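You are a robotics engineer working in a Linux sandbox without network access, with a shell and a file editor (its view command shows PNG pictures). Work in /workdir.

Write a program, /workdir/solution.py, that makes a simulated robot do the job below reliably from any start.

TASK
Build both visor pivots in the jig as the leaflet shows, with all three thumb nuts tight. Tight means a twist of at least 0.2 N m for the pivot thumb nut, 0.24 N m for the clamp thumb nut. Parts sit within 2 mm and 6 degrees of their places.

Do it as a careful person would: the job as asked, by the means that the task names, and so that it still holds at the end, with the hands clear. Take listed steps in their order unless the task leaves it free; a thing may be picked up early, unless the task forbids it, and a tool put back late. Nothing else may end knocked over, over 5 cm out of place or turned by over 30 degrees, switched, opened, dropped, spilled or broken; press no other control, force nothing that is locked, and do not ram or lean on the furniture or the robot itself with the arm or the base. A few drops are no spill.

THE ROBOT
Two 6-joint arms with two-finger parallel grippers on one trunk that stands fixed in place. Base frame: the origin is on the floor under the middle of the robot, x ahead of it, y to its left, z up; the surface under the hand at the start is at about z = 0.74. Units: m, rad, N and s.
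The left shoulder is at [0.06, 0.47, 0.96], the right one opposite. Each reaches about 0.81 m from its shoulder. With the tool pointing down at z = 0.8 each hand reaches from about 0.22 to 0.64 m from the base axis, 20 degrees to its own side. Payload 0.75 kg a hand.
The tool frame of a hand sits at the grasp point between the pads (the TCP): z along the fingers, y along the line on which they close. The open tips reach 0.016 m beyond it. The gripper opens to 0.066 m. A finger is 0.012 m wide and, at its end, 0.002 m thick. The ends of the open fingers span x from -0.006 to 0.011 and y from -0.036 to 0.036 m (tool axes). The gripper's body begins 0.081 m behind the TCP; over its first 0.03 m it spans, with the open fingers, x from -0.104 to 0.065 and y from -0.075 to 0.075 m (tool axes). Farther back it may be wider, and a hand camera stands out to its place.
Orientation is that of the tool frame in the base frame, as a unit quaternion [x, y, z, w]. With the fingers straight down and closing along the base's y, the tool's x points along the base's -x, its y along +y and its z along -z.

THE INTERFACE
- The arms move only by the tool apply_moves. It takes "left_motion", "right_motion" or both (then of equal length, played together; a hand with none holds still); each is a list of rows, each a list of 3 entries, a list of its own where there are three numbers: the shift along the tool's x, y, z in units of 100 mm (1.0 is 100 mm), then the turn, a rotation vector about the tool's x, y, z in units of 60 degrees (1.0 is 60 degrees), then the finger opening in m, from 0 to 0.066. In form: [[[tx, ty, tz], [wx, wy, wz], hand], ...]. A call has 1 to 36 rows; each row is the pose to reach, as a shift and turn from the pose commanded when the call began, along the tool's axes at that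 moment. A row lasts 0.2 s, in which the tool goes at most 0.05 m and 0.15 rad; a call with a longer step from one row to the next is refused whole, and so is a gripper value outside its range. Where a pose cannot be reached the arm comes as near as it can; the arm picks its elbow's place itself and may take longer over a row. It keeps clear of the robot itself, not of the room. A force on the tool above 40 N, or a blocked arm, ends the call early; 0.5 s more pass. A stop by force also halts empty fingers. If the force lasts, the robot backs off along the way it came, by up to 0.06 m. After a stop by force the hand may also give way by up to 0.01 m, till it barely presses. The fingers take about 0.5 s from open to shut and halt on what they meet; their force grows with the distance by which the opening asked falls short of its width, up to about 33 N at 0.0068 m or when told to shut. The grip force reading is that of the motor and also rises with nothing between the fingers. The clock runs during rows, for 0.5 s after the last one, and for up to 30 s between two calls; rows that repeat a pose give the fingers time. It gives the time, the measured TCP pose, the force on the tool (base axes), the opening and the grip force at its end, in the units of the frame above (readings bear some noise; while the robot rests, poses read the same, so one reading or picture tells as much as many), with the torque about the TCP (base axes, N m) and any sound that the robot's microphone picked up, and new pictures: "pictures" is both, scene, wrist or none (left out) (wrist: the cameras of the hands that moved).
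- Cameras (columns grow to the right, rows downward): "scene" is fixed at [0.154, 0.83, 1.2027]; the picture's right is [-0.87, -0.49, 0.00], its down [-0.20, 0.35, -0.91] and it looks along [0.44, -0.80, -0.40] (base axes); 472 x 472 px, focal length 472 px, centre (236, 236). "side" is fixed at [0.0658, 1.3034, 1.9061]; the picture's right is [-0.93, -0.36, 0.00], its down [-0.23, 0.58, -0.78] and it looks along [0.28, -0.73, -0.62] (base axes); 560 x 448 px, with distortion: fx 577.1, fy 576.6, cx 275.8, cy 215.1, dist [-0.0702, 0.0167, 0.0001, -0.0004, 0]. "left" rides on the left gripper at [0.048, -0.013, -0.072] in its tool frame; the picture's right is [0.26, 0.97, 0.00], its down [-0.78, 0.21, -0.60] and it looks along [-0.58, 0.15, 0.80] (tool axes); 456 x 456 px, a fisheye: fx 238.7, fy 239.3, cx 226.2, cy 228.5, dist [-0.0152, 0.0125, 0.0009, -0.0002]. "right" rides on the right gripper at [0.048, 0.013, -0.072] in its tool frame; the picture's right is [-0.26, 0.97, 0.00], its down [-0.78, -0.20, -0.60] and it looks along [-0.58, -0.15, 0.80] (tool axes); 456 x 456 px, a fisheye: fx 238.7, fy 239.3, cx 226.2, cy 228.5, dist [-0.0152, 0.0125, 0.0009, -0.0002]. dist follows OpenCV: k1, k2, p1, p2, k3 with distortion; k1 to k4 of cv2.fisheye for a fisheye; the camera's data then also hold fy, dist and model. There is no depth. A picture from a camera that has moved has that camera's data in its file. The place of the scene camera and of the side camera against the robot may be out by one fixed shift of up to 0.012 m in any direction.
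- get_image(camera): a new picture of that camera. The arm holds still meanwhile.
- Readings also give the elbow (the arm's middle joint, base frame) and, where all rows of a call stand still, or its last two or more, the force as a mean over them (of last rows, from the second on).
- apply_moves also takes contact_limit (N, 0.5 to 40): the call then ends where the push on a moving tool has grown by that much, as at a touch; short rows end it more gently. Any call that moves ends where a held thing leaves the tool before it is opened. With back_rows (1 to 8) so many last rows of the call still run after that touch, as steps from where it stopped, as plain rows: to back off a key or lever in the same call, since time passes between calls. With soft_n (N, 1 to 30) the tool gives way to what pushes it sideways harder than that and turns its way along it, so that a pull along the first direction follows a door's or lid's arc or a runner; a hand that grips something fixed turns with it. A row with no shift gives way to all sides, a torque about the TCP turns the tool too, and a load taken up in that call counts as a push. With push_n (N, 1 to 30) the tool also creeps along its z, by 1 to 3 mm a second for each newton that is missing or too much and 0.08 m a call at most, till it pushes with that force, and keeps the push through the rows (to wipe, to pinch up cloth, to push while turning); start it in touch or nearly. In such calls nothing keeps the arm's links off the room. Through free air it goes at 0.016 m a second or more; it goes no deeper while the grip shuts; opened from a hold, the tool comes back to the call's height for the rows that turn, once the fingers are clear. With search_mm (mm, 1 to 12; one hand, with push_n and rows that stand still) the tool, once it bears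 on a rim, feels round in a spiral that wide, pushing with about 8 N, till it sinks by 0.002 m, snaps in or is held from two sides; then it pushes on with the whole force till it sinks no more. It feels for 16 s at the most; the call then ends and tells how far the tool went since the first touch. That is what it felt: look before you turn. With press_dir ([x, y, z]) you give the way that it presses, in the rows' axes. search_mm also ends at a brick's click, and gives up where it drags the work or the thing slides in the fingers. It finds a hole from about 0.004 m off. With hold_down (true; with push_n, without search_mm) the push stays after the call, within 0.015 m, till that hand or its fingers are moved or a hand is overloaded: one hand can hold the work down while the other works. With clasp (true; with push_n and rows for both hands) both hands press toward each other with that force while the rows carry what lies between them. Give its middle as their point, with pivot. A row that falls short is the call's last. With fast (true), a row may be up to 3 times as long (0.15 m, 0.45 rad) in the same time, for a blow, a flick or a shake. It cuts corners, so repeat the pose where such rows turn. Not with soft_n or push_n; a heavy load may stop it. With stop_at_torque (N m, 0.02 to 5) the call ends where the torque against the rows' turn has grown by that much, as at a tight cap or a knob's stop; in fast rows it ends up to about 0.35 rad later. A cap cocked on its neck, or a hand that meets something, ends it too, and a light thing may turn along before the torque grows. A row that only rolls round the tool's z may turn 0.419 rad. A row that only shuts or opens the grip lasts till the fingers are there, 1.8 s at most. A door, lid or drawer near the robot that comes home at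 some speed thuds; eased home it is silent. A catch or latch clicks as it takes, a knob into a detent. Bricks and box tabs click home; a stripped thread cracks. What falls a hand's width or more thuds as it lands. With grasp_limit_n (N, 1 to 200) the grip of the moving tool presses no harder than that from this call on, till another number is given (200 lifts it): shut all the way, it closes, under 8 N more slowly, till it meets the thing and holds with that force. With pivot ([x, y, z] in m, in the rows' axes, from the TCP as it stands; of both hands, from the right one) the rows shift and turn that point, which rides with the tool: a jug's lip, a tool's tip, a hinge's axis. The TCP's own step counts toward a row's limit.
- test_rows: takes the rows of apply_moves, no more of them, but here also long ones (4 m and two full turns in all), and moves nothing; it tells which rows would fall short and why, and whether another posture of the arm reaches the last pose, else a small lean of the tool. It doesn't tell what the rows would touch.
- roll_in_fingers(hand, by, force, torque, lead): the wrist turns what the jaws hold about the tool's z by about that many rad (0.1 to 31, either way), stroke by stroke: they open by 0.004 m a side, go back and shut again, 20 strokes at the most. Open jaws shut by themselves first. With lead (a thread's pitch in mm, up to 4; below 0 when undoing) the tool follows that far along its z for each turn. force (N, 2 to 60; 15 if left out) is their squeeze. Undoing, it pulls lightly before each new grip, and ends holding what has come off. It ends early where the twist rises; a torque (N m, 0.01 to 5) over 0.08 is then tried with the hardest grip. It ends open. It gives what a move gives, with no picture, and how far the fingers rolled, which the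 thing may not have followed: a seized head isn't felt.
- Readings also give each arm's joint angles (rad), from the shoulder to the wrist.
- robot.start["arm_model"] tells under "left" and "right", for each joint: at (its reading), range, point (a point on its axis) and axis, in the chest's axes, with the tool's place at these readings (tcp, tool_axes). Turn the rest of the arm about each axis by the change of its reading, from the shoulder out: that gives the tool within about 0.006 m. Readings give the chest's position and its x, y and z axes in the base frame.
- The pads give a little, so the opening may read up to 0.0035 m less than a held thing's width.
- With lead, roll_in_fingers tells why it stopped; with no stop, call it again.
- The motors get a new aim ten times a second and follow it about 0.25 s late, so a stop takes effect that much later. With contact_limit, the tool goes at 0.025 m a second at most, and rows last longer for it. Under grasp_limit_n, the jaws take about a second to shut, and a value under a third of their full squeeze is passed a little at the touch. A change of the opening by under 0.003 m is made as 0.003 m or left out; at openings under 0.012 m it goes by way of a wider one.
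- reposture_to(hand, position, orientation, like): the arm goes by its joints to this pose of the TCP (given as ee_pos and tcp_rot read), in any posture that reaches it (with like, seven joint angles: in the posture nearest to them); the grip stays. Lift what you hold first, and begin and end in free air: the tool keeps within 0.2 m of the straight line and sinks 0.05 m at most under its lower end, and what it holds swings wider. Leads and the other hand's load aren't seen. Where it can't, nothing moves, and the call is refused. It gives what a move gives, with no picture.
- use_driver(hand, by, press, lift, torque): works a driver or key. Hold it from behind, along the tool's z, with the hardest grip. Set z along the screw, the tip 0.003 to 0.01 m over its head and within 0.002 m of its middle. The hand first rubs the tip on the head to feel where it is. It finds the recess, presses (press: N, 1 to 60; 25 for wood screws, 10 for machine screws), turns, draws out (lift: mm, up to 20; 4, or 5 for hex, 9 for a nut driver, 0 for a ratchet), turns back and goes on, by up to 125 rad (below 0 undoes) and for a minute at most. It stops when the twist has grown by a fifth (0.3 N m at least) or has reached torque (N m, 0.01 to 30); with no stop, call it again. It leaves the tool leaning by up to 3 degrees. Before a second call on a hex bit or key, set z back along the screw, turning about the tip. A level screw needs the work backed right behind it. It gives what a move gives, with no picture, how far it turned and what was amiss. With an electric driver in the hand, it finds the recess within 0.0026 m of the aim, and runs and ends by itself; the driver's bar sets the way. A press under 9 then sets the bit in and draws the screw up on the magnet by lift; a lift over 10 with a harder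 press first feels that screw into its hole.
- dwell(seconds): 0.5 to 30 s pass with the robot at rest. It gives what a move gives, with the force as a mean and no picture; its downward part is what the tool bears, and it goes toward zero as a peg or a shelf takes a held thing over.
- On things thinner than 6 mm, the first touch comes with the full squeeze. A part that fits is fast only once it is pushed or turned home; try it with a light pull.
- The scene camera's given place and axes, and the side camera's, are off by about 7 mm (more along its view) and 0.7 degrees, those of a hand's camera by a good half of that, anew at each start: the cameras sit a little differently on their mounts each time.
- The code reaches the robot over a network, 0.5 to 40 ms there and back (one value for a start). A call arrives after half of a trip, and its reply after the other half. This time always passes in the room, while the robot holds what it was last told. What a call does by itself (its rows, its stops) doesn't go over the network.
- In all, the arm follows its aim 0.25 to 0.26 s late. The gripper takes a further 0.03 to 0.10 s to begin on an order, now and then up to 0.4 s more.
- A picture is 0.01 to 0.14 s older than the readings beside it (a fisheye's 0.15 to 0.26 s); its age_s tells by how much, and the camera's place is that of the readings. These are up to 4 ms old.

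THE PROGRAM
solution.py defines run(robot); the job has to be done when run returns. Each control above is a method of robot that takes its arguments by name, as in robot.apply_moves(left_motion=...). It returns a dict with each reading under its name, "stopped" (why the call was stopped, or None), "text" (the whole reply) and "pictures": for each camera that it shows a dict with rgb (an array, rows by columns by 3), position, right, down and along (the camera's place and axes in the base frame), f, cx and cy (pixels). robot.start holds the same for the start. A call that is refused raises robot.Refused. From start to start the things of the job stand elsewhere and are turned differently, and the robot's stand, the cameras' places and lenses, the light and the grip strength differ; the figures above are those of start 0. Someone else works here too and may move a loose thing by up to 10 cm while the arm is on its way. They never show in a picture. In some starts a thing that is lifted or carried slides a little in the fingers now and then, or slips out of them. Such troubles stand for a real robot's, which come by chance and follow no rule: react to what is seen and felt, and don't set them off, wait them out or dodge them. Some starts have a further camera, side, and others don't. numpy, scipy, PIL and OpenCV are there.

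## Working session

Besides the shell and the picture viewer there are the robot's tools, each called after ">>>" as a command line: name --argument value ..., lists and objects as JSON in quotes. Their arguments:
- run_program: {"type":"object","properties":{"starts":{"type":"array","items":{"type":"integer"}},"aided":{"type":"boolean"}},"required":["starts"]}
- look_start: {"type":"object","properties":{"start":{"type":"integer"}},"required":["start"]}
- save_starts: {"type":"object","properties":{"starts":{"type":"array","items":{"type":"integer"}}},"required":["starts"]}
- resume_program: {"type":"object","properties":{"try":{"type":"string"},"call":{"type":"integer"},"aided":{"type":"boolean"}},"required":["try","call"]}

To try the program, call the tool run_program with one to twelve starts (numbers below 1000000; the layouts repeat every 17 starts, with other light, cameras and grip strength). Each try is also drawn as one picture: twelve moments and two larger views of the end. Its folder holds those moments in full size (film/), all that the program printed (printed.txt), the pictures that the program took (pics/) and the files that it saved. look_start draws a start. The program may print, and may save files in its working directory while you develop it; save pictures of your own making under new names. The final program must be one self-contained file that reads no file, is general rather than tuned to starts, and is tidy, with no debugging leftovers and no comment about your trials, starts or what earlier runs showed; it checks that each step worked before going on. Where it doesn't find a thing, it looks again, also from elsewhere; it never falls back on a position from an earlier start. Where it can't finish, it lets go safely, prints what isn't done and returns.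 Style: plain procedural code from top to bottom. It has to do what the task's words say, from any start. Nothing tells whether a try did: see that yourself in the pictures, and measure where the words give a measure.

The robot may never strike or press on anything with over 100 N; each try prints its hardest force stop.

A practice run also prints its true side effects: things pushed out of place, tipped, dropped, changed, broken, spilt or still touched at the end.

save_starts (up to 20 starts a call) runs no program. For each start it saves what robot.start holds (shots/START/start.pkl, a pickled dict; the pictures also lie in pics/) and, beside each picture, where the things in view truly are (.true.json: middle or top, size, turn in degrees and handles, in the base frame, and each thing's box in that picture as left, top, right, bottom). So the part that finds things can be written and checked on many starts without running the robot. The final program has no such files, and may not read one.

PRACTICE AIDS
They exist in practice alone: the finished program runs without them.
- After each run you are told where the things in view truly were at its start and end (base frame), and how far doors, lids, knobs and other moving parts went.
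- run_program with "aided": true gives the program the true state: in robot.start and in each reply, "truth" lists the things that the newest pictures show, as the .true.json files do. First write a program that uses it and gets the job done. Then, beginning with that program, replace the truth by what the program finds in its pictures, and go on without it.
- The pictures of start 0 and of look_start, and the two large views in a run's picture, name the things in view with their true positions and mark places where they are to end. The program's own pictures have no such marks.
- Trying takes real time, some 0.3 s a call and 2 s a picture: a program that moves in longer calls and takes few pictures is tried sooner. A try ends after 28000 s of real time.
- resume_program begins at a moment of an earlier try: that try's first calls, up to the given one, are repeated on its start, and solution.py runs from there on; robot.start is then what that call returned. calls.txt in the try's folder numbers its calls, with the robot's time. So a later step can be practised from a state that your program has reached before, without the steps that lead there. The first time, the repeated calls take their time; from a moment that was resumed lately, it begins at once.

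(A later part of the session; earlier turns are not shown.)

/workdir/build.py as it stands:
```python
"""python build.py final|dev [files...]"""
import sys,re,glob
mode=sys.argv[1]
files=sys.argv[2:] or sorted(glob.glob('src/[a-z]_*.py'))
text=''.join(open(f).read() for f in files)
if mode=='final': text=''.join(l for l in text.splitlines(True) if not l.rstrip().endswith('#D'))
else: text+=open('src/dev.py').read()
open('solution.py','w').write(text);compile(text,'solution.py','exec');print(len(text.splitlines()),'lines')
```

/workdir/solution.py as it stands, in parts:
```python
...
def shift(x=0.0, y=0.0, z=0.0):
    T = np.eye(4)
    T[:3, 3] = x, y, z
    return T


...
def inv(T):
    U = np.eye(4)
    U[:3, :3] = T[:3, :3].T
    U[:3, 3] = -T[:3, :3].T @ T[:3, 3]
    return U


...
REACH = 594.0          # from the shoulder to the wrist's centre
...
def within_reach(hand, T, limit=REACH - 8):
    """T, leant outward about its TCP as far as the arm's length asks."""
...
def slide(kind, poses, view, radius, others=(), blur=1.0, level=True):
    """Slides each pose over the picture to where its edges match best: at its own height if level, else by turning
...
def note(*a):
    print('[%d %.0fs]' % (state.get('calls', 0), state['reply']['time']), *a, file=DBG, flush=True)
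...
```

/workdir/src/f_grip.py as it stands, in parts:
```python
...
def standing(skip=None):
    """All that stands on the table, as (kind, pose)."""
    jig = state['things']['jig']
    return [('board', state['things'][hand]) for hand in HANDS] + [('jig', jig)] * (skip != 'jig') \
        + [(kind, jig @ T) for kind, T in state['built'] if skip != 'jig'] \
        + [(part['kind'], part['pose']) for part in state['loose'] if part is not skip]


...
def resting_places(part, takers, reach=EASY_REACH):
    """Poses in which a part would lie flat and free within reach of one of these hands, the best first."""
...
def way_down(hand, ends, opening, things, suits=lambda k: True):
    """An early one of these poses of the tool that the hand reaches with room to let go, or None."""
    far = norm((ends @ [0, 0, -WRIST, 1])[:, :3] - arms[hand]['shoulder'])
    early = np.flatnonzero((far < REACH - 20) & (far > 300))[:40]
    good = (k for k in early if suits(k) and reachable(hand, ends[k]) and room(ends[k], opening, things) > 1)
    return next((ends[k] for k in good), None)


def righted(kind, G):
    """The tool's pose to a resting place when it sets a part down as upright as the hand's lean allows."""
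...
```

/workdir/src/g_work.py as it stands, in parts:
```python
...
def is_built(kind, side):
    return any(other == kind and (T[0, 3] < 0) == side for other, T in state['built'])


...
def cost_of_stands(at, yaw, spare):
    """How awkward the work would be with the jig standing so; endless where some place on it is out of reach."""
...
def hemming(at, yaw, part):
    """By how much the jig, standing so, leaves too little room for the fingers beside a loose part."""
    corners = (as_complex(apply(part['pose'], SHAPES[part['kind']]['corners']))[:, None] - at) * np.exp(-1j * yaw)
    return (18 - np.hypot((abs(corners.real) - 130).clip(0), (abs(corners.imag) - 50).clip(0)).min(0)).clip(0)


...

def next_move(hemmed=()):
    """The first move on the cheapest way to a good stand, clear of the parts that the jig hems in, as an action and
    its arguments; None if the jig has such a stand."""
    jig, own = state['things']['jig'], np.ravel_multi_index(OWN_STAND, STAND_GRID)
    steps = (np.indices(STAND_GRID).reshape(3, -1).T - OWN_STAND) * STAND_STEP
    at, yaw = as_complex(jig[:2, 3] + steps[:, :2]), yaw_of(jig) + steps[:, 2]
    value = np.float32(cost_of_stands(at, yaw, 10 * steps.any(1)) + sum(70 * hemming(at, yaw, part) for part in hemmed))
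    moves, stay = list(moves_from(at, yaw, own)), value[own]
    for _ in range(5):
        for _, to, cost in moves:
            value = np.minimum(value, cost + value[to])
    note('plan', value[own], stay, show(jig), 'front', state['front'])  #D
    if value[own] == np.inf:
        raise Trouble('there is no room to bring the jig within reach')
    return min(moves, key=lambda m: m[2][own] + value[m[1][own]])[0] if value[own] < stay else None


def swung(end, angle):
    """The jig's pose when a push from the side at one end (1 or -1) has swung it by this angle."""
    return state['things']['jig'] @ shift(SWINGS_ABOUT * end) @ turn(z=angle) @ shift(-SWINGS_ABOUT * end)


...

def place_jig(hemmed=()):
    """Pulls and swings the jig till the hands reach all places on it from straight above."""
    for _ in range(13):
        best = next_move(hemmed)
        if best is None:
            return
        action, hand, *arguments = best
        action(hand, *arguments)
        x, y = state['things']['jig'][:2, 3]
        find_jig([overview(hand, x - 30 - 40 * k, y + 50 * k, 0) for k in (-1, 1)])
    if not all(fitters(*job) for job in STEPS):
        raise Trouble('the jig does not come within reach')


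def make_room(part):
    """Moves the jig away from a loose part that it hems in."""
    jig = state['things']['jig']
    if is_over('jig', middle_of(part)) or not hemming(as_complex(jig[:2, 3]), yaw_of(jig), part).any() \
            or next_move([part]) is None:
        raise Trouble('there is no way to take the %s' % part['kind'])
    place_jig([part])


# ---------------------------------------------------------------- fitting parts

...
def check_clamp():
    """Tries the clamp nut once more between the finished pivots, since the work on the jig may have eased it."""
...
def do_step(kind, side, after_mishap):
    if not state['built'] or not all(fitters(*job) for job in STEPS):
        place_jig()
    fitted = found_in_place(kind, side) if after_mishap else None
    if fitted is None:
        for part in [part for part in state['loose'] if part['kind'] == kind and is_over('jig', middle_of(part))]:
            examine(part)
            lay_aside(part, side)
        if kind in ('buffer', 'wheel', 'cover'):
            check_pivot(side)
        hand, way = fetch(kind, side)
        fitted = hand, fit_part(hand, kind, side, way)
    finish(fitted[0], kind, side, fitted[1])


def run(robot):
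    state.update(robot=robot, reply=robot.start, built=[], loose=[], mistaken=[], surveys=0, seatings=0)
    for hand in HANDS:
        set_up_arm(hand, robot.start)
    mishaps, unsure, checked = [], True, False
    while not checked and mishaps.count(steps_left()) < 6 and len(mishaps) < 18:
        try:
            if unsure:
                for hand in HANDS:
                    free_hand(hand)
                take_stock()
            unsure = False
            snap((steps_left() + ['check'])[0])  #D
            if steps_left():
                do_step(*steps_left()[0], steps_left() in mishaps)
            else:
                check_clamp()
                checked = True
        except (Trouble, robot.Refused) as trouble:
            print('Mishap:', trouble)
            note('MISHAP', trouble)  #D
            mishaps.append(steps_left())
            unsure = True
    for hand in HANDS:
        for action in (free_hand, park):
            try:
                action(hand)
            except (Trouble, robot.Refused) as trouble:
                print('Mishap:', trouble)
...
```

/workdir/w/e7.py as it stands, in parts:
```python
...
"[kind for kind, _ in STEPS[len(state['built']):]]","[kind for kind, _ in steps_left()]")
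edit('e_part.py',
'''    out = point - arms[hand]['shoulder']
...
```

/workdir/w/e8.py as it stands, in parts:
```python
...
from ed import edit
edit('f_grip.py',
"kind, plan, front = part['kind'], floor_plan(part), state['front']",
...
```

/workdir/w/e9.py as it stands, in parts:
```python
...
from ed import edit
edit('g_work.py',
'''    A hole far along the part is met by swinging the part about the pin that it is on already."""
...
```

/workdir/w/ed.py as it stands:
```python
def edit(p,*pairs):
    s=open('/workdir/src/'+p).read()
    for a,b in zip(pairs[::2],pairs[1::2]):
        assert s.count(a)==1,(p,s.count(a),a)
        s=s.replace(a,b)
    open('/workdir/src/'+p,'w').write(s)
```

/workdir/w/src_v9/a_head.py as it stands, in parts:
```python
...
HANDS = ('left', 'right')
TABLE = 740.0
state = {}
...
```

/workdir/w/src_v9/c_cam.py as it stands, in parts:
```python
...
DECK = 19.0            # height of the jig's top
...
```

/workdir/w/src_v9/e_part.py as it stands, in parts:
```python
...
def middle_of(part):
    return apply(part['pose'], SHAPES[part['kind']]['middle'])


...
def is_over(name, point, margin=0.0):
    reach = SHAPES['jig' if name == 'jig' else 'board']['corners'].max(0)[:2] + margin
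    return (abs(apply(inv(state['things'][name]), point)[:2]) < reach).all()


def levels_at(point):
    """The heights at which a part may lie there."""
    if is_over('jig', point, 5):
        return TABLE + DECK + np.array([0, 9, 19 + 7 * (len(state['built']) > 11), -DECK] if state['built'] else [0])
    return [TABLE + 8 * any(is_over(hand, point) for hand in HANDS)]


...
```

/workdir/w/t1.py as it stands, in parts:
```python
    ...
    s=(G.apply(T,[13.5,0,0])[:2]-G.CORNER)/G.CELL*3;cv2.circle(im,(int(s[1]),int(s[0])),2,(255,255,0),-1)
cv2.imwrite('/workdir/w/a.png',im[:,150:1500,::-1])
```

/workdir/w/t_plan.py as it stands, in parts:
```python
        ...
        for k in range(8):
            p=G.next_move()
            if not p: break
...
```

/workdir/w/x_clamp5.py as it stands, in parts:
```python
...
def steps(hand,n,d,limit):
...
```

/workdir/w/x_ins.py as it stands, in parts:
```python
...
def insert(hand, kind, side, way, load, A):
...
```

```bash
cd /workdir; grep -n "def find_parts" -B2 -A48 src/d_find.py; grep -n "middle" src/c_cam.py
```

```text
99-
100-
101:def find_parts(views):
102-    """Rough poses of all parts that are still to be fitted: by their colours, and wheels and pivot nuts by their
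103-    rims and dark holes or, where they lean, by edges that run all ways."""
104-    def feature(image):
105-        light, red, yellow = colours_of(image)
106-        vivid, grain = np.hypot(red, yellow), cv2.blur(edge_grain(image), (2, 2))
107-        maps = [(vivid > 0.45) * (abs(wrap(np.arctan2(yellow, red) - np.radians(hue))) < 0.2) for hue in HUES.values()]
108-        maps.append(((-light - 0.35) / 0.3).clip(0, 1) * (vivid < 0.35))
109-        grey = cv2.blur(np.float32((vivid < 0.3) & (light > -1)), (15, 15)) ** 2
110-        all_ways = (cv2.blur(norm(grain), (21, 21)) - norm(cv2.blur(grain, (21, 21)))) * ~on_jig
111-        radius = norm(np.mgrid[-14:15, -14:15].T) * cell
112-        for kind, hole, share in (('wheel', 6.35, 0), ('nut', 3.4, 0.6)):
113-            inside, disc = radius < hole - 0.5, (radius > hole + 1.5) & (radius < SHAPES[kind]['size'] - 2)
114-            darker = (cv2.filter2D(light, -1, disc / disc.sum() - inside / inside.sum()) / 0.6).clip(0, 1)
115-            match = outline_match(kind, grain, cell) + 0.6 * darker
116-            maps.append((cv2.dilate(match, np.ones((5, 5))) + share * all_ways) * grey)
117-        return np.dstack(maps).astype(np.float32)
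118-
119-    cell, things, parts, to_fit = 1.25, state['things'], [], [kind for kind, _ in steps_left()]
120-    x, y = np.moveaxis(grid_of(cell), -1, 0)
121-    on_jig = (abs(apply(inv(things['jig']), np.dstack([x, y, x * 0]))[..., :2]) < (135, 55)).all(-1)
122-    points = np.dstack([x, y, TABLE + 12 + 20 * on_jig])
123-    zone = (abs(x - state['front'] - 195) < 187) & (y < things['left'][1, 3] + 150) & (y > things['right'][1, 3] - 260)
124-    maps = cv2.GaussianBlur(from_above(views, points, feature), (0, 0), 1) * zone[..., None]
125-    for kind, image in zip(list(HUES) + ['plate', 'wheel', 'nut'], np.moveaxis(maps, -1, 0)):
126-        yaws = [0] if SHAPES[kind].get('round') else np.radians(np.arange(0, 360 if kind == 'plate' else 180, 12))
127-        grey = kind in ('wheel', 'nut')
128-        scores = np.array([image if grey else area_match(kind, image, cell, yaw, 8) for yaw in yaws])
129-        known = [(other, things['jig'] @ T) for other, T in state['built']] + [(p['kind'], p['pose']) for p in parts]
130-        for other, T in known:
131-            if other == kind or grey and other in ('wheel', 'clamp'):
132-                radius = SHAPES[other]['size'] + (10 if other == kind else 3)
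133-                scores *= norm((points - apply(T, SHAPES[other]['middle']))[..., :2]) > radius
134-        if state['built'] and kind not in to_fit[:1]:
135-            scores *= ~on_jig
136-        if kind in to_fit[:1]:      # a part that is seen nowhere else may have come off its pin
137-            own_place = apply(things['jig'], fitting_point(*steps_left()[0]))
138-            scores = np.maximum(scores, (0.8 if grey else 0.35) * (norm((points - own_place)[..., :2]) < 2))
139-        for part in state['mistaken']:
140-            scores *= 1 - 0.4 * (part['kind'] == kind) * (norm((points - middle_of(part))[..., :2]) < 20)
141-        for _ in range(to_fit.count(kind)):
142-            k, i, j = np.unravel_index(scores.argmax(), scores.shape)
143-            note('found', kind, points[i, j], round(float(scores.max()), 2))  #D
144-            if scores[k, i, j] > 0.1:
145-                pose = flat(*points[i, j] - [0, 0, 8], yaws[k]) @ shift(*-SHAPES[kind]['middle'][:2])
146-                parts.append(dict(kind=kind, pose=pose, flat=False))
147-            scores *= norm(points - points[i, j]) > min(2 * SHAPES[kind]['size'], 50)
148-        note('  next', kind, round(float(scores.max()), 2))  #D
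149-    return parts
78:                middle=(corners.min(0) + corners.max(0)) / 2 * [1, 1, 0] + up * prisms[0][2] / 2,
284:        middle = np.median(pixels[shown], 0).clip(0, view['free'].shape[::-1])
285:        a, b = rays(view, [middle, middle + offsets[scores.argmax()]])
303:    line, middle = line[3:-3], strength[:, 1:-1]
304:    merit = np.sqrt(middle) * (middle >= strength[:, 2:]) * (middle >= strength[:, :-2])
```

```bash
cd /workdir; export OMP_NUM_THREADS=1 OPENBLAS_NUM_THREADS=1; cat > /tmp/e2.py <<'EOF'
import sys;sys.path.insert(0,'/workdir/w')
from ed import edit
edit('g_work.py',
'''    """The first move on the cheapest way to a good stand, clear of the parts that the jig hems in, as an action and
    its arguments; None if the jig has such a stand."""
''','''    """The first move on the cheapest way to a good stand that leaves room beside these parts, as an action and its
    arguments; None if the jig has such a stand."""
''',
'''def next_move(hemmed=()):''','''def next_move(parts):''',
'''    value = np.float32(cost_of_stands(at, yaw, 10 * steps.any(1)) + sum(70 * hemming(at, yaw, part) for part in hemmed))
''','''    value = np.float32(cost_of_stands(at, yaw, 10 * steps.any(1)) + sum(70 * hemming(at, yaw, part) for part in parts))
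''',
'''def place_jig(hemmed=()):
    """Pulls and swings the jig till the hands reach all places on it from straight above."""
    for _ in range(13):
        best = next_move(hemmed)
''','''def place_jig(parts):
    """Pulls and swings the jig till the hands reach all places on it from straight above, and these loose parts."""
    for _ in range(13):
        best = next_move(parts)
''',
'''    """Moves the jig away from a loose part that it hems in."""
''','''    """Moves the jig away from a loose part that it hems in. Pulling on the clamp nut may ease that."""
''',
'''    place_jig([part])
''','''    place_jig([part])
    if is_built('clamp', 0):
        check_clamp()
''',
'''        place_jig()
    fitted''','''        place_jig([part for part in state['loose'] if on_bare_table(part)])
    fitted''')
edit('e_part.py',
'''def levels_at(point):''','''def on_bare_table(part):
    return middle_of(part)[2] < TABLE + DECK and not any(is_over(hand, middle_of(part)) for hand in HANDS)


def levels_at(point):''')
EOF
python /tmp/e2.py; sed -i 's/p=G.next_move()/p=G.next_move([p for p in G.state["loose"] if G.on_bare_table(p)] if not os.environ.get("OLD") else [])/' w/t_plan.py; (Q=1 python w/t_plan.py > /tmp/new.txt 2>&1 &  OLD=1 Q=1 python w/t_plan.py > /tmp/old.txt 2>&1; wait); cat /tmp/new.txt | cut -c1-200; diff <(sed 's/ [0-9.]*s$//' /tmp/old.txt) <(sed 's/ [0-9.]*s$//' /tmp/new.txt)
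```

```text
 0 front 282.5 [509.  -8. 156.] ['r-71,-44', 'r PUSH end1 -0.90 lean0.38', 'l-39,45', 'r-56,-45'] [389. -13. 105.] in 25 6.6s
 1 front 237.5 [474. -47. 135.] ['l-37,46', 'r-37,-46'] [399. -47. 135.] in 35 4.2s
 2 front 235.0 [483. 206.  24.] [] [483. 206.  24.] in 109 1.4s
 3 front 235.0 [549.  -5.   1.] ['l-34,33', 'l-111,108'] [402. 137.   1.] in 37 3.6s
 4 front 287.5 [517.  36. 167.] ['r-69,-47', 'r PUSH end1 -0.90 lean0.50', 'r-87,-63'] [398. -27. 116.] in 10 7.1s
 5 front 230.0 [533. -35.  96.] ['r-73,-40', 'l-55,46'] [405. -29.  96.] in 113 4.1s
 7 front 235.0 [459. 111. 149.] ['l-21,11', 'l-15,8', 'l17,-16', 'r-69,-65', 'r PUSH end-1 -0.90 lean0.58'] [319.  15.  98.] in 17 10.8s
 8 front 292.5 [512.  -0.  90.] ['r-50,-32', 'l-29,37', 'r-22,-28'] [409. -23.  90.] in 67 4.8s
 9 front 242.5 [459. 124.  55.] [] [459. 124.  55.] in 101 1.2s
10 front 245.0 [422.  70. 176.] ['l-34,63'] [388. 134. 176.] in 9 2.6s
12 front 245.0 [ 425. -136.  174.] ['r-13,-12'] [ 411. -148.  174.] in 32 2.4s
13 front 202.5 [423.  92. 158.] ['l-41,43'] [381. 135. 158.] in 39 2.1s
14 front 242.5 [476. 122. 119.] ['l-64,53'] [411. 176. 119.] in 62 2.6s
15 front 237.5 [487.  27.   4.] ['l-91,94'] [396. 122.   4.] in 25 2.5s
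1c1
<  0 front 282.5 [509.  -8. 156.] ['r-58,-60', 'r PUSH end1 -0.90 lean0.34', 'l-39,45', 'r-57,-43'] [400. -27. 105.] in 37
---
>  0 front 282.5 [509.  -8. 156.] ['r-71,-44', 'r PUSH end1 -0.90 lean0.38', 'l-39,45', 'r-56,-45'] [389. -13. 105.] in 25
```

```bash
cd /workdir; export OMP_NUM_THREADS=1 OPENBLAS_NUM_THREADS=1; rm -rf w/src_v10; cp -r src w/src_v10; python build.py final; python w/lint.py; grep -nE "note\(|keep\(|snap\(|report\(|MOVES|#D|open\(|pickle|truth" solution.py; awk 'length>120' solution.py; cat w/lint.py; sed -n '/^# -* *cam/,$p' solution.py | head -0; grep -n "^# ---" solution.py
```

```text
2172 lines
unused: ['BRASS', 'run']
long lines []
    starts = slide('fingers', [shift(x, y, z) for x in line for y in line for z in line], view, 6, blur=2, level=False)[:12]
        end = way_down(hand, resting_places(part, [hand]) @ righted(hold['kind'], inv(hold['pose'])), opening, standing())
        path = [within_reach(hand, swung(end, angle * k) @ touch @ shift(-way * back), REACH - 14) for k, back in stages]
import ast, sys, builtins, symtable, inspect, importlib.util, os
src=open('/workdir/solution.py').read()
top=symtable.symtable(src,'s','exec')
glob={s.get_name() for s in top.get_symbols() if s.is_assigned() or s.is_imported() or s.is_namespace()}
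used=set()
def walk(t):
    for s in t.get_symbols():
        if s.is_referenced() and (s.is_global() or t is top):
            used.add(s.get_name())
            if s.get_name() not in glob and not hasattr(builtins,s.get_name()): print('UNDEFINED',s.get_name(),'in',t.get_name())
    for c in t.get_children(): walk(c)
walk(top)
print('unused:',sorted(glob-used))
tree=ast.parse(src)
defs={n.name:n for n in tree.body if isinstance(n,ast.FunctionDef)}
for n in ast.walk(tree):
    if isinstance(n,ast.Call) and isinstance(n.func,ast.Name) and n.func.id in defs:
        a=defs[n.func.id].args
        if any(isinstance(x,ast.Starred) for x in n.args) or any(k.arg is None for k in n.keywords): continue
        names=[x.arg for x in a.args]; need=len(names)-len(a.defaults)
        given=set(names[:len(n.args)])|{k.arg for k in n.keywords}
        if (len(n.args)>len(names) and not a.vararg) or not set(names[:need])<=given or (not a.kwarg and not given<=set(names)|{x.arg for x in a.kwonlyargs}): print('BAD CALL',n.func.id,n.lineno)
print('long lines',[i+1 for i,l in enumerate(src.split('\n')) if len(l)>124 and not l.endswith('#D')][:20])
16:# ---------------------------------------------------------------- poses
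77:# ---------------------------------------------------------------- arms
421:# ---------------------------------------------------------------- shapes
567:# ---------------------------------------------------------------- cameras
661:# ---------------------------------------------------------------- fitting shapes to pictures
763:# ---------------------------------------------------------------- the table from above
910:# ---------------------------------------------------------------- calibration
993:# ---------------------------------------------------------------- loose parts
1136:# ---------------------------------------------------------------- planning grips and resting places
1335:# ---------------------------------------------------------------- taking and laying down
1457:# ---------------------------------------------------------------- the jig and what goes on it
1537:# ---------------------------------------------------------------- bringing the jig within reach
1719:# ---------------------------------------------------------------- fitting parts
2056:# ---------------------------------------------------------------- the job
```

```bash
cd /workdir; grep -v '#D$' src/c_cam.py
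```

```text
# ---------------------------------------------------------------- shapes

def circle(x, y, radius, count=20):
    angles = (np.arange(count) + 0.5) * 2 * np.pi / count
    return np.c_[np.cos(angles), np.sin(angles)] * radius / np.cos(np.pi / count) + [x, y]


def box(x0, x1, y0, y1):
    return np.array([[x1, y1], [x0, y1], [x0, y0], [x1, y0]], float)


def rounded(corners, radius):
    corners, points = np.array(corners, float), []
    for before, corner, after in zip(np.roll(corners, 1, 0), corners, np.roll(corners, -1, 0)):
        a, b = unit(corner - before), unit(after - corner)
        bend = np.arccos(a @ b)
        centre = corner - a * radius * np.tan(bend / 2) + radius * np.array([-a[1], a[0]])
        angles = np.arctan2(-a[0], a[1]) + bend * np.linspace(0, 1, 5)
        points += list(centre + radius * np.c_[np.cos(angles), np.sin(angles)])
    return np.array(points)


def solid(corners):
    """A convex body as its planes: rows (n, d) with n.p + d <= 0 inside."""
    return np.unique(ConvexHull(corners).equations.round(5), axis=0)


def depth_in(planes, points):
    """How far points lie inside a convex body (below zero: outside)."""
    return -(points @ planes[:, :3].T + planes[:, 3]).max(-1)


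def blocked(planes, points, eye):
    """Which of the sight lines from points to the eye pass through a convex body."""
    room = -(points @ planes[:, :3].T + planes[:, 3] + 0.15)
    rate = (eye - points) @ planes[:, :3].T
    t = room / np.where(abs(rate) < 1e-9, 1e-9, rate)
    return np.where(rate < 0, t, 0).max(1).clip(0) < np.where(rate >= 0, t, 1).min(1).clip(None, 1)


def prism(outline, bottom, top, weights=(1, 1, 0.5), tint=(0, 0, 0)):
    """An upright convex body, the weights of its top, upright and bottom edges, and the colour that sets it off."""
    return outline, bottom, top, weights, tint


def shape(prisms, holes=(), spacing=1.5, **facts):
    """A thing made of prisms, with holes (x, y, radius) through the first.

    Each point on its edges is a row: place, tangent, the normals of its two faces, weight, whether it shows only
    on the outline, and tint."""
    corners = [np.r_[np.c_[o, np.full(len(o), z0)], np.c_[o, np.full(len(o), z1)]] for o, z0, z1, _, _ in prisms]
    solids, up, rows = [solid(c) for c in corners], np.array([0, 0, 1.0]), []
    for outline, z0, z1, weights, tint in prisms:
        ring = np.c_[outline, np.zeros(len(outline))]
        sides = np.roll(ring, -1, 0) - ring
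        outward = np.cross(unit(sides), up)
        for j, (corner, side) in enumerate(zip(ring, sides)):
            count = max(1, round(norm(side) / spacing))
            for k in (np.arange(count) + 0.5) / count:
                rows.append(np.r_[corner + side * k + up * z1, unit(side), outward[j], up, weights[0], 0, tint])
                rows.append(np.r_[corner + side * k + up * z0, unit(side), outward[j], -up, weights[2], 0, tint])
            for z in np.arange(z0 + 1, z1, spacing):
                rows.append(np.r_[corner + up * z, up, outward[j], outward[j - 1], weights[1],
                                  outward[j] @ outward[j - 1] > 0.75, tint])
    rows = np.array([row for row in rows if row[12] > 0])
    for planes in solids:
        for sign in (0.3, -0.3):
            rows = rows[depth_in(planes, rows[:, :3] + sign * unit(rows[:, 6:9] - rows[:, 9:12])) < 0.15]
    for x, y, radius in holes:
        for rim in circle(0, 0, 1, 14):
            rim = unit(np.r_[rim, 0])
            for z, face in ((prisms[0][2], up), (prisms[0][1], -up)):
                rows = np.r_[rows, [np.r_[[x, y, z] + rim * radius, np.cross(rim, up), face, face, 1.5, np.zeros(4)]]]
    corners = np.concatenate(corners)
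    return dict(facts, solids=solids, edges=rows, corners=corners, hull=solid(corners), height=prisms[0][2],
                middle=(corners.min(0) + corners.max(0)) / 2 * [1, 1, 0] + up * prisms[0][2] / 2,
                size=norm(np.ptp(corners[:, :2], axis=0)) / 2 / (1.414 if facts.get('round') else 1))


def joined(things):
    """One rigid shape made of several (kind, pose, weight)."""
    edges, solids = [], []
    for kind, T, weight in things:
        rows = SHAPES[kind]['edges'].copy()
        rows[:, 12] *= weight
        rows[:, :12] = (rows[:, :12].reshape(-1, 3) @ T[:3, :3].T).reshape(-1, 12)
        rows[:, :3] += T[:3, 3]
        edges.append(rows)
        solids += [planes @ inv(T) for planes in SHAPES[kind]['solids']]
    return dict(edges=np.concatenate(edges), solids=solids)


def post(x, y, radius, bottom, top, weights=(1, 1, 0.5), tint=(0, 0, 0)):
    return prism(circle(x, y, radius, 12), bottom, top, weights, tint)


LIGHT, DARK, BRASS = (1, 1, 1), (-1, -1, -1), (1, 0.5, -1.5)
RED, ORANGE, YELLOW, TEAL, BLUE = (2, -1, -1), (2, 0, -2), (1, 1, -2), (-2, 1, 1), (-2, 0, 2)
DECK = 19.0            # height of the jig's top
DOWELS = (37, -21, 2.8), (98, 2, 2.3)
PINS = (30, -16, 2.95), (50, -16, 1.9), (32, 2, 1.9), (47, 16, 2.4)
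BODY = rounded([(60, 25), (-24, 28), (-24, -28), (60, -25)], 8)
SHAPES = dict(
    jig=shape([prism(box(-130, 130, -49.7, 49.7), 3, DECK, (1, 1, 0.3)), post(0, 0, 3.8, DECK, 43, (0.7, 0.7, 0.3))]
              + [post(x * side, y * side, radius, DECK, DECK + 6, (0.6, 0.6, 0.3), BRASS)
                 for x, y, radius in DOWELS for side in (1, -1)], spacing=3),
    plate=shape([prism(BODY, 0, 8, (1, 1, 1), DARK), prism(rounded(box(-44, -18, -10, 10), 3), 0, 8, tint=DARK),
                 post(0, 0, 6, 8, 17.5, (1, 0, 0), LIGHT), post(0, 0, 3, 17.5, 37, (0.7, 0.6, 0), LIGHT),
                 post(-17, 21, 3.4, 8, 18, (0.2, 0.2, 0), DARK), post(56, 0, 3.4, 8, 18, (0.1, 0.2, 0), DARK),
                 post(56, 0, 2, 18, 24, (0.6, 0.2, 0), LIGHT), prism(box(23, 34.5, 23.5, 25.6), 8, 12, (0, 0, 0))]
                + [post(x, y, radius, 8, 16, (1, 0, 0), LIGHT) for x, y, radius in PINS], spacing=2),
    clamp=shape([prism(circle(0, 0, 15.4, 48), 0, 16, tint=YELLOW)], [(0, 0, 4.5)], round=True),
    pawl=shape([prism(np.array([(6.7, 5.9), (-20.4, 5.9), (-33.3, 2), (-33.3, -2), (-20.4, -5.9), (6.7, -5.9)]), 0, 9,
                      tint=ORANGE)], [(0, 0, 2.86)], spacing=1.2),
    buffer=shape([prism(circle(0, 0, 6.25, 28), 0, 9, tint=BLUE)], [(0, 0, 2.4)], round=True),
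    catch=shape([prism(box(-8, 48, -6, 6), 0, 9, tint=RED), prism(box(36, 48, -6, 6), 9, 16, tint=RED)],
                [(0, 0, 3.2), (20, 0, 2.3)]),
    wheel=shape([prism(circle(0, 0, 17.8, 54), 0, 9)], [(0, 0, 6.35)], round=True),
    cover=shape([prism(BODY, 0, 8, tint=TEAL)], [(0, 0, 3.5), (56, 0, 2.35)], spacing=2),
    nut=shape([prism(circle(0, 0, 12.2, 44), 0, 11)], [(0, 0, 3.4)], round=True),
    board=shape([prism(box(-125, 125, -120, 120), 0, 8)], spacing=5))
SHAPES['board']['hull'] = solid(SHAPES['board']['corners'] * [1.016, 1.016, 1])     # with a margin for the fingers

# One finger, on the side of +y with its pad at y = 0: the blade and its root.
FINGER = [np.array([(x, y, z) for z, xs, ys in levels for x in xs for y in ys]) for levels in (
    [(TIP, (-0.7, 9), (0, 2.5)), (-38, (-20, 20), (5, 26))],
    [(-36, (-19, 20), (4, 28)), (-50, (-24, 29), (5, 42)), (-75, (-45, 20), (5, 60))])]


def fingertips():
    """The edges of the wide open fingers that stand out against the table."""
    rows, toward = [], np.array([0.5, 0, -0.87])
    for side in (1, -1):
        for a, b, out, count in (((9, 2.5, TIP), (14.3, 13.2, -10), (0.2, 0.2, 0.1), 20),
                                 ((9, 0, TIP), (-0.7, 0, TIP), (0, -0.2, 0), 12),
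                                 ((-0.7, 0, TIP), (-9.8, 2.5, -10), (0, -0.2, 0), 20)):
            a, b = (np.add(end, [0, OPEN / 2, 0]) * [1, side, 1] for end in (a, b))
            out = np.multiply(out, [1, side, 1])
            rows += [np.r_[a + (b - a) * k, unit(b - a), out + toward, out - toward, 1, 0, DARK]
                     for k in np.linspace(0.15, 0.9, count)]
    return dict(edges=np.array(rows), solids=[])


SHAPES['fingers'] = fingertips()


# ---------------------------------------------------------------- cameras

def picture_pose(picture):
    T = shift(*1000 * np.array(picture['position']))
    T[:3, :3] = Rotation.from_matrix(np.transpose([picture['right'], picture['down'], picture['along']])).as_matrix()
    return T


def take_view(hand):
    """The picture of this hand in the last reply, with all that is needed to place it."""
    if state['reply']['stopped'] or hand not in (state['reply'].get('pictures') or ()):
        set_fingers(hand, arms[hand]['opening'], pictures='wrist')
    picture = state['reply']['pictures'][hand]
    lens = picture['f'], picture.get('fy', picture['f']), picture['cx'], picture['cy'], np.array(picture['dist'])
    return dict(hand=hand, rgb=np.array(picture['rgb']), lens=lens, q=read_joints(hand), gap=gap_of(hand))


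def look_from(hand, goal):
    travel(hand, goal, rest=1, pictures='wrist')
    return take_view(hand)


def mount(hand, errors=None):
    errors = arms[hand]['errors'] if errors is None else errors
    return shift(*errors[6:9]) @ arms[hand]['mount'] @ turn(*errors[9:])


def view_tool(view):
    """Where the tool was. A view without joint angles is taken in the tool's own frame."""
    return np.eye(4) if view['q'] is None else forward(view['hand'], view['q'] + arms[view['hand']]['errors'][:6])


def camera(view):
    return view_tool(view) @ mount(view['hand'])


def project(view, points):
    """Pixels of points that are given in the camera's frame."""
    fx, fy, cx, cy, k = view['lens']
    r = np.maximum(np.hypot(points[..., 0], points[..., 1]), 1e-9)
    angle = np.arctan2(r, points[..., 2])
    scale = angle * np.polyval([k[3], k[2], k[1], k[0], 1], np.minimum(angle, 1.4) ** 2) / r
    return np.stack([fx * points[..., 0] * scale + cx, fy * points[..., 1] * scale + cy], -1)


def rays(view, pixels):
    """Directions, in the camera's frame, in which pixels look."""
    fx, fy, cx, cy, k = view['lens']
    xy = (np.asarray(pixels, float) - [cx, cy]) / [fx, fy]
    bent = angle = np.maximum(norm(xy), 1e-9)
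    for _ in range(4):
        angle = bent / np.polyval([k[3], k[2], k[1], k[0], 1], angle ** 2)
    return np.concatenate([xy * (np.sin(angle) / bent)[..., None], np.cos(angle)[..., None]], -1)


def prepare(view):
    """Adds to a view which of its pixels see past the hand, and the strength and direction of its edges."""
    if 'free' in view:
        return view
    rows, columns = view['rgb'].shape[:2]
    pixels = np.stack(np.meshgrid(np.arange(0.5, columns, 2), np.arange(0.5, rows, 2)), -1)
    M = mount(view['hand'])
    far = apply(M, 200 * rays(view, pixels.reshape(-1, 2)))
    hidden = (far[:, 2] < M[2, 3] + 35) | (norm(pixels - view['lens'][2:4]).ravel() > 250)
    for side in (1, -1):
        for piece in FINGER:
            hidden |= blocked(solid((piece + [0, view['gap'] / 2, 0]) * [1, side, 1]), far, M[:3, 3])
    hidden = np.pad(hidden.reshape(pixels.shape[:2])[1:-1, 1:-1], 1, constant_values=True).astype(np.uint8)
    hidden = cv2.resize(hidden, (columns, rows), interpolation=cv2.INTER_NEAREST)
    view['free'] = cv2.dilate(hidden, cv2.getStructuringElement(cv2.MORPH_ELLIPSE, (7, 7))) == 0
    view['sharp'] = cv2.GaussianBlur(view['rgb'].astype(np.float32), (0, 0), 0.6)
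    view['grain'] = edge_grain(view['sharp']) * view['free'][..., None]
    return view


def edge_grain(image):
    """For each pixel, (cos, sin) of twice the direction across its edge, as long as the edge is clear (0 to 1)."""
    image = cv2.GaussianBlur(image, (0, 0), 0.7)
    level = cv2.GaussianBlur(image.mean(2), (0, 0), 3)[..., None] + 25
    gx, gy = (cv2.Sobel(image, -1, *d) / 8 / level for d in ((1, 0), (0, 1)))
    grain = np.dstack([(gx * gx - gy * gy).sum(2), (2 * gx * gy).sum(2)])
    return grain / (norm(grain)[..., None] + 0.04 ** 2)


def sample(image, pixels, how=cv2.INTER_LINEAR):
    pixels = pixels.astype(np.float32)
    return cv2.remap(image, pixels[..., 0], pixels[..., 1], how)


def is_free(view, pixels):
    rows, columns = view['free'].shape
    return view['free'][pixels[..., 1].clip(0, rows - 1).astype(int), pixels[..., 0].clip(0, columns - 1).astype(int)]


# ---------------------------------------------------------------- fitting shapes to pictures

def visible_edges(kind, T, view, others=(), C=None):
    """The rows of a shape's edges that a view shows, each tint turned into the fall in colour across its edge:
    from the thing to what lies behind it, or from a top to the darker wall under it."""
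    C = camera(view) if C is None else C
    eye, rows = apply(inv(T), C[:3, 3]), SHAPES[kind]['edges']
    first, second = (((eye - rows[:, :3]) * rows[:, k:k + 3]).sum(1) > 0 for k in (6, 9))
    one, two = ((np.cross(rows[:, 3:6], rows[:, :3] - eye) * rows[:, k:k + 3]).sum(1, keepdims=True) for k in (6, 9))
    fall = np.where((first != second)[:, None], np.sign(one + two) * rows[:, 14:],
                    np.sign(one - two) * (rows[:, 11:12] > 0.9))
    rows = np.c_[rows[:, :14], fall][np.where(rows[:, 13] > 0, first != second, first | second)]
    for other, U in [(kind, T)] * (len(SHAPES[kind]['solids']) > 1) + list(others):
        points, eye = apply(inv(U) @ T, rows[:, :3]), apply(inv(U), C[:3, 3])
        rows = rows[~np.any([blocked(planes, points, eye) for planes in SHAPES[other]['solids']], 0)]
    return rows


def in_picture(rows, view, U):
    """Pixels of edge points and the directions across their edges; U is the shape's pose to the camera."""
    pixels = project(view, apply(U, rows[:, :3]))
    along = unit(project(view, apply(U, rows[:, :3] + 0.1 * rows[:, 3:6])) - pixels)
    return pixels, np.c_[along[:, 1], -along[:, 0]]


def slide(kind, poses, view, radius, others=(), blur=1.0, level=True):
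    """Slides each pose over the picture to where its edges match best: at its own height if level, else by turning
    it about the camera. Gives (score, pose), the best first."""
    grain = cv2.GaussianBlur(prepare(view)['grain'], (0, 0), blur)
    line = np.arange(-radius, radius + 0.1, max(1.0, blur))
    offsets = np.stack(np.meshgrid(line, line), -1).reshape(-1, 2)
    C, found = camera(view), []
    for T in poses:
        rows = visible_edges(kind, T, view, others, C)
        if len(rows) < 8:
            continue
        pixels, n = in_picture(rows, view, inv(C) @ T)
        wanted = np.c_[n[:, 0] ** 2 - n[:, 1] ** 2, 2 * n[:, 0] * n[:, 1]] * rows[:, 12:13]
        scores = np.einsum('pok,pk->o', sample(grain, pixels[:, None] + offsets), wanted) / rows[:, 12].sum()
        shown = is_free(view, pixels)
        shown |= not shown.any()
        middle = np.median(pixels[shown], 0).clip(0, view['free'].shape[::-1])
        a, b = rays(view, [middle, middle + offsets[scores.argmax()]])
        if level:
            a, b = np.array([a, b]) @ C[:3, :3].T
            drop = apply(T, rows[shown, :3])[:, 2].mean() - C[2, 3]
            found.append((scores.max(), shift(*(b / b[2] - a / a[2]) * drop) @ T))
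        else:
            found.append((scores.max(), C @ turn(*np.cross(a, b)) @ inv(C) @ T))
    return sorted(found, key=lambda pair: -pair[0])


def find_edges(rows, view, U, reach):
    """For each edge point: its direction across, the pixel of the edge found within reach, and how clear that is."""
    pixels, n = in_picture(rows, view, U)
    line = np.arange(-reach - 1, reach + 1.01, 0.25)
    across = pixels[:, None] + line[:, None] * n[:, None]
    colours = sum(sample(view['sharp'], across + k * n[:, None, ::-1] * [1, -1], cv2.INTER_CUBIC) for k in (-0.6, 0.6))
    rise = (colours[:, 4:] - colours[:, :-4]) / (colours.mean((1, 2), keepdims=True) + 50)
    strength = norm(rise) * np.where((rise * rows[:, None, 14:]).sum(2) > 0, 0.35, 1)
    line, middle = line[3:-3], strength[:, 1:-1]
    merit = np.sqrt(middle) * (middle >= strength[:, 2:]) * (middle >= strength[:, :-2])
    merit = merit * np.exp(-0.5 * (line / reach) ** 2)
    best, each = merit.argmax(1), np.arange(len(rows))
    a, b, c = (strength[each, best + k] for k in range(3))
    found = pixels + n * (line[best] + 0.25 * (0.5 * (a - c) / np.minimum(a - 2 * b + c, -1e-9)).clip(-1, 1))[:, None]
    free = is_free(view, pixels)
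    return n, found, (merit.max(1) > 0) * free * b * b / (b * b + 0.045 ** 2), free


def fit(kind, T, views, spread, others=(), prior=None, reaches=(3, 2, 2, 1.5)):
    """Fits a shape's pose to the edges in views. spread: how far the pose may lie from prior, along its own axes.
    Each view after the first may be shifted a little against it.

    Gives the pose, a score from 0 to 1, the share of its edges in sight, and the information on the pose."""
    prior = T if prior is None else prior
    cameras = [camera(prepare(view)) for view in views]
    shifts = np.zeros((len(views), 3))
    firmness = np.diag(1 / np.square(np.r_[spread, [0.001] * 3, [0.8] * (3 * len(views) - 3)]))
    for reach in reaches:
        matches = []
        for k, (view, C) in enumerate(zip(views, cameras)):
            rows = visible_edges(kind, T, view, others, C)
            if len(rows):
                matches.append((k, view, rows) + find_edges(rows, view, inv(C) @ T @ shift(*shifts[k]), reach))
        for _ in range(3):
            information, pull, sums = 0 * firmness, np.zeros(len(firmness)), np.full(3, 1e-6)
            for k, view, rows, n, found, clear, free in matches:
                U = inv(cameras[k]) @ T @ shift(*shifts[k])
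                pixels = project(view, apply(U, rows[:, :3]))
                miss = ((found - pixels) * n).sum(1)
                G = 100 * ((project(view, apply(U, rows[:, :3] + 0.01 * np.eye(3)[:, None])) - pixels) * n).sum(2).T
                J = np.c_[G, np.cross(rows[:, :3], G), np.kron(np.eye(len(views))[k], G)]
                weight = rows[:, 12] * clear / (1 + (miss / (0.35 * reach)) ** 2) ** 2
                information += J.T @ (J * weight[:, None])
                pull += J.T @ (weight * miss)
                sums += rows[:, 12] @ np.c_[clear * np.exp(-miss ** 2), free, np.ones(len(rows))]
            d = np.linalg.solve(information + firmness, pull - firmness @ np.r_[unstep(inv(prior) @ T), shifts.ravel()])
            T, shifts = T @ step(d[:6]), shifts + d[6:].reshape(-1, 3)
    return dict(pose=T, score=sums[0] / max(sums[1], 15), seen=sums[1] / sums[2], information=information[:6, :6])
```

```bash
cd /workdir; grep -v '#D$' src/d_find.py | sed -n '1,100p;146,240p'
```

```text
# ---------------------------------------------------------------- the table from above

BOARDS_APART = 610.0
HUES = dict(catch=31, pawl=63, clamp=85, cover=-147, buffer=-117)      # degrees, as colours_of measures them


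def grid_of(cell):
    """The places of the cells of a map of the table: rows along x, columns along y."""
    return np.stack(np.meshgrid(np.arange(150, 740, cell), np.arange(-650, 750, cell), indexing='ij'), -1)


def balance_colours(hand, views):
    """Finds the gains with which a camera shows the table in a middle grey."""
    table = np.percentile([view['rgb'][100:300:4, 130:330:4] for view in views], 60, axis=(0, 1, 2))
    arms[hand]['balance'] = np.float32(150 / table)


def from_above(views, points, feature):
    """The mean over all views of a feature of the table as it looks from above, the steepest views counting most."""
    total, weight = 0, 0.02
    for view in views:
        C = camera(prepare(view))
        pixels = project(view, apply(inv(C), points))
        steep = (((C[2, 3] - points[..., 2]) / norm(points - C[:3, 3]) - 0.45) / 0.45).clip(0, 1)
        seen = (cv2.erode(is_free(view, pixels).astype(np.uint8), np.ones((7, 7))) * steep ** 3)[..., None]
        total = total + feature(sample(view['sharp'], pixels) * arms[view['hand']]['balance']) * np.float32(seen)
        weight = weight + seen
    return (total / weight).astype(np.float32)


def colours_of(image):
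    """Lightness, redness and yellowness against the table."""
    red, green, blue = np.moveaxis(np.log((image + 6) / 156), -1, 0)
    return (red + green + blue) / 3, red - green, (red + green - 2 * blue) * 0.578


def outline_match(kind, grain, cell, yaw=0.0):
    """How well the edges of a shape's top match a grain image from above, for each place of its origin."""
    rows = SHAPES[kind]['edges']
    rows = rows[(rows[:, 11] > 0.5) & (abs(rows[:, 2] - SHAPES[kind]['height']) < 0.1)]
    places, along = (apply(turn(z=yaw), rows[:, k:k + 3]) for k in (0, 3))
    half = int(abs(places[:, :2]).max() / cell) + 2
    kernel = np.zeros((2 * half + 1, 2 * half + 1, 2), np.float32)
    wanted = np.c_[along[:, 0] ** 2 - along[:, 1] ** 2, -2 * along[:, 0] * along[:, 1]]
    np.add.at(kernel, tuple(np.round(places[:, :2] / cell + half).astype(int).T), wanted * rows[:, 12:13])
    return sum(cv2.filter2D(grain[..., k], -1, kernel[..., k], borderType=cv2.BORDER_CONSTANT)
               for k in (0, 1)) / rows[:, 12].sum()


def area_match(kind, image, cell, yaw, rim):
    """By how much an image from above is higher inside a shape than on a rim round it, for each place of its middle."""
    half = int((SHAPES[kind]['size'] + rim) / cell) + 2
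    corners = apply(turn(z=yaw), SHAPES[kind]['corners'] - SHAPES[kind]['middle'])[:, 1::-1] / cell + half
    inside = np.zeros((2 * half + 1,) * 2, np.uint8)
    cv2.fillConvexPoly(inside, cv2.convexHull(np.round(corners * 16).astype(np.int32)), 1, shift=4)
    around = cv2.dilate(inside, np.ones((3, 3)), iterations=round(rim / cell)) - inside
    return cv2.filter2D(image, -1, inside / inside.sum() - around / around.sum(), borderType=cv2.BORDER_CONSTANT)


def fixture_map(views):
    """The table from above: the grain of its edges, and how yellow its pale surfaces are."""
    def feature(image):
        _, red, yellow = colours_of(image)
        return np.dstack([edge_grain(image), (yellow / 0.08).clip(-1, 1) * (np.hypot(red, yellow) < 0.3)])

    points = np.insert(grid_of(2.5), 2, TABLE + 10, axis=-1)
    return cv2.GaussianBlur(from_above(views, points, feature), (0, 0), 1.5)


def best_place(kind, image, yaws, yellower, middle, leeway):
    """The pose, within leeway of middle, in which a board or the jig best matches a fixture map."""
    points = grid_of(2.5)
    scores = np.array([outline_match(kind, image, 2.5, yaw) + yellower * area_match(kind, image[..., 2], 2.5, yaw, 25)
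                       for yaw in yaws])
    k, i, j = np.unravel_index(np.where((abs(points - middle) < leeway).all(-1), scores, -9).argmax(), scores.shape)
    return flat(*points[i, j], TABLE, yaws[k])


def find_boards(image):
    """Rough poses of the two boards in a fixture map: the left one is bluer than the table, the right one yellower.
    Also finds the table's front edge."""
    slants = np.radians(np.arange(-24, 25, 3))
    left = best_place('board', image, slants, -1, (450, 360), (120, 200))
    right = best_place('board', image, slants, 1, left[:2, 3] - (0, BOARDS_APART), 80)
    middle = (left + right)[:2, 3] / 2
    xs, ys = grid_of(2.5)[:, 0, 0], grid_of(2.5)[0, :, 1]
    across = np.percentile(-image[:, abs(ys - middle[1]) < 300, 0], 40, axis=1)
    state['front'] = xs[np.where(abs(middle[0] - xs - 197) < 42, across, -9).argmax()]
    return dict(left=left, right=right)


def find_fixtures(image):
    """Rough poses of the boards and of the jig, which is bluer than the table and stands between them."""
    boards = find_boards(image)
    middle = (boards['left'] + boards['right'])[:2, 3] / 2
    return dict(boards, jig=best_place('jig', image, np.radians(np.arange(0, 180, 3)), -0.7, middle, (190, 170)))


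            scores *= norm(points - points[i, j]) > min(2 * SHAPES[kind]['size'], 50)
    return parts


# ---------------------------------------------------------------- calibration

def find_mount(hand, views):
    """Sets the camera's place on the hand by the fingertips, which stand still in all its views."""
    mean = np.mean([view['rgb'] for view in views], 0).astype(np.float32)
    view = dict(views[0], q=None, sharp=mean, grain=edge_grain(mean), free=np.ones(mean.shape[:2], bool))
    line = range(-16, 17, 4)
    starts = slide('fingers', [shift(x, y, z) for x in line for y in line for z in line], view, 6, blur=2, level=False)[:12]
    result = max((fit('fingers', start, [view], [8, 8, 8, 0.004, 0.004, 0.004], prior=np.eye(4), reaches=(5, 3, 2, 2))
                  for _, start in starts), key=lambda r: r['score'])
    if result['score'] < 0.6:
        raise Trouble('the %s camera does not show the fingertips' % hand)
    arms[hand]['mount'] = inv(result['pose']) @ arms[hand]['mount']


def sighting(name, view, result):
    """A fitted pose as a measurement between camera and thing, weighted with the arm's own scatter."""
    U = inv(result['pose']) @ camera(view)
    carry = np.block([[U[:3, :3], np.cross(U[:3, 3], U[:3, :3].T).T], [np.zeros((3, 3)), U[:3, :3]]])
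    scatter = carry @ np.diag([0.35] * 3 + [0.0015] * 3) ** 2 @ carry.T
    firmness = result['information'] @ np.linalg.inv(np.eye(6) + scatter @ result['information'])
    values, vectors = np.linalg.eigh((firmness + firmness.T) / 2)
    return dict(name=name, hand=view['hand'], q=view['q'], U=U, weight=(vectors * np.sqrt(values.clip(0))).T)


def adjust(sightings, things):
    """Finds the errors of both arms, and the poses of things that lie flat, that explain all sightings."""
    names = list(things)
    usual = np.tile([0.04] * 6 + [0.5] * 3 + [0.005] * 3, 2)

    def placed(x):
        return {name: things[name] @ flat(d[0], d[1], 0, d[2]) for name, d in zip(names, x[24:].reshape(-1, 3))}

    def misses(x, poses, s):
        errors = x[12 * HANDS.index(s['hand']):][:12]
        C = forward(s['hand'], s['q'] + errors[:6]) @ mount(s['hand'], errors)
        return s['weight'] @ pose_gap(s['U'] @ inv(C) @ poses[s['name']], np.eye(4))

    x = np.r_[arms['left']['errors'], arms['right']['errors'], np.zeros(3 * len(names))]
    scale = np.r_[usual, [50, 50, 0.2] * len(names)]
    for tolerance in (30, 8, 4, 3):
        trials = [x + 1e-4 * d for d in np.diag(scale)]
        poses, moved = placed(x), [placed(t) for t in trials]
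        H, g = np.eye(len(x)), x / scale
        for s in sightings:
            used = np.r_[12 * HANDS.index(s['hand']) + np.arange(12), 24 + 3 * names.index(s['name']) + np.arange(3)]
            r = misses(x, poses, s)
            J = np.transpose([misses(trials[k], moved[k], s) - r for k in used]) / 1e-4
            s['miss'] = norm(r)
            trust = 1 / (1 + (s['miss'] / tolerance) ** 2)
            H[np.ix_(used, used)] += trust * J.T @ J
            g[used] += trust * J.T @ r
        x = x - scale * np.linalg.solve(H, g)
    arms['left']['errors'], arms['right']['errors'] = x[:12], x[12:24]
    things.update(placed(x))


def sight(name, kind, T, view, radius):
    """Looks for a large thing in one view, up to radius pixels from where it is expected."""
    rows = visible_edges(kind, T, prepare(view))
    if is_free(view, in_picture(rows, view, inv(camera(view)) @ T)[0]).mean() < 0.45 \
            or norm(camera(view)[:3, 3] - T[:3, 3]) > 340:
        return []
    starts = [T]
    if radius:
        starts = [T @ turn(z=a) for a in np.array([-1, 0, 1]) * radius / 600]
        T = slide(kind, starts, view, radius, blur=1 + radius / 18, level=False)[0][1]
        starts = [T @ shift(x, 0, z) for x in (-radius / 3, 0, radius / 3) for z in (-radius / 4, 0, radius / 4)]
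        starts = [pose for _, pose in slide(kind, starts, view, 6, blur=2, level=False)[:4]]
    results = [fit(kind, start, [view], [12, 12, 12, 0.05, 0.05, 0.05], reaches=(5, 3, 2, 1.5)[0 if radius else 1:])
               for start in starts]
    result = max(results, key=lambda r: r['score'])
    return [dict(sighting(name, view, result), score=result['score'])] if result['score'] > 0.3 else []


def calibrate(views, things, radii):
    """Learns the arms' and cameras' errors from views of the jig and the boards, and corrects their poses."""
    for radius in radii:
        sightings = [s for view in views for name, T in things.items()
                     for s in sight(name, 'jig' if name == 'jig' else 'board', T, view, radius)]
        adjust(sightings, things)
```

```bash
cd /workdir; export OMP_NUM_THREADS=1 OPENBLAS_NUM_THREADS=1; cat > /tmp/e3.py <<'EOF'
import sys;sys.path.insert(0,'/workdir/w')
from ed import edit
edit('d_find.py',
'''    line = range(-16, 17, 4)
    starts = slide('fingers', [shift(x, y, z) for x in line for y in line for z in line], view, 6, blur=2, level=False)[:12]
''','''    starts = [shift(*d) for d in product(range(-16, 17, 4), repeat=3)]
    starts = slide('fingers', starts, view, 6, blur=2, level=False)[:12]
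''')
edit('f_grip.py',
'''        end = way_down(hand, resting_places(part, [hand]) @ righted(hold['kind'], inv(hold['pose'])), opening, standing())
''','''        ends = resting_places(part, [hand]) @ righted(hold['kind'], inv(hold['pose']))
        end = way_down(hand, ends, opening, standing())
''')
edit('g_work.py',
'''        path = [within_reach(hand, swung(end, angle * k) @ touch @ shift(-way * back), REACH - 14) for k, back in stages]
''','''        path = [within_reach(hand, swung(end, angle * share) @ touch @ shift(-way * back), REACH - 14)
                for share, back in stages]
''',
'''    mishaps, unsure, checked = [], True, False
''','''    faults = Trouble, robot.Refused, IndexError, ValueError, cv2.error      # the last three: nothing to fit in a view
    mishaps, unsure, checked = [], True, False
''',
'''        except (Trouble, robot.Refused) as trouble:
            print('Mishap:', trouble)
            note(''','''        except faults as trouble:
            print('Mishap:', trouble)
            note(''',
'''            except (Trouble, robot.Refused) as trouble:
''','''            except faults as trouble:
''')
EOF
python /tmp/e3.py; python w/t_hand.py 1 2>&1 | tail -8 | cut -c1-200; python build.py final; python w/lint.py; awk 'length>120' solution.py; tail -34 solution.py; rm -rf w/src_v10; cp -r src w/src_v10; cp solution.py w/final_v10.py
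```

```text
 7 [366. 145. 165.] 245.42998168154713
 8 [345. -16.  85.] 55.76777632517451
 9 [379. 109.  66.] 125.0
10 [ 423.  176. -146.] 200.0
12 [ 387. -126.  145.] 175.0
13 [ 407.  151. -171.] 200.0
14 [389. 188. 101.] 200.0
15 [388. 129.   8.] 200.0
2175 lines
unused: ['BRASS', 'run']
long lines []

def run(robot):
    state.update(robot=robot, reply=robot.start, built=[], loose=[], mistaken=[], surveys=0, seatings=0)
    for hand in HANDS:
        set_up_arm(hand, robot.start)
    faults = Trouble, robot.Refused, IndexError, ValueError, cv2.error      # the last three: nothing to fit in a view
    mishaps, unsure, checked = [], True, False
    while not checked and mishaps.count(steps_left()) < 6 and len(mishaps) < 18:
        try:
            if unsure:
                for hand in HANDS:
                    free_hand(hand)
                take_stock()
            unsure = False
            if steps_left():
                do_step(*steps_left()[0], steps_left() in mishaps)
            else:
                check_clamp()
                checked = True
        except faults as trouble:
            print('Mishap:', trouble)
            mishaps.append(steps_left())
            unsure = True
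    for hand in HANDS:
        for action in (free_hand, park):
            try:
                action(hand)
            except faults as trouble:
                print('Mishap:', trouble)
    left_over = ['%s %d' % (kind, side + 1) for kind, side in steps_left()]
    if checked:
        print('Both pivots are built and all three nuts are tight.')
    else:
        print('Not done: ' + ', '.join(left_over + ['the last check of the clamp nut']))
```

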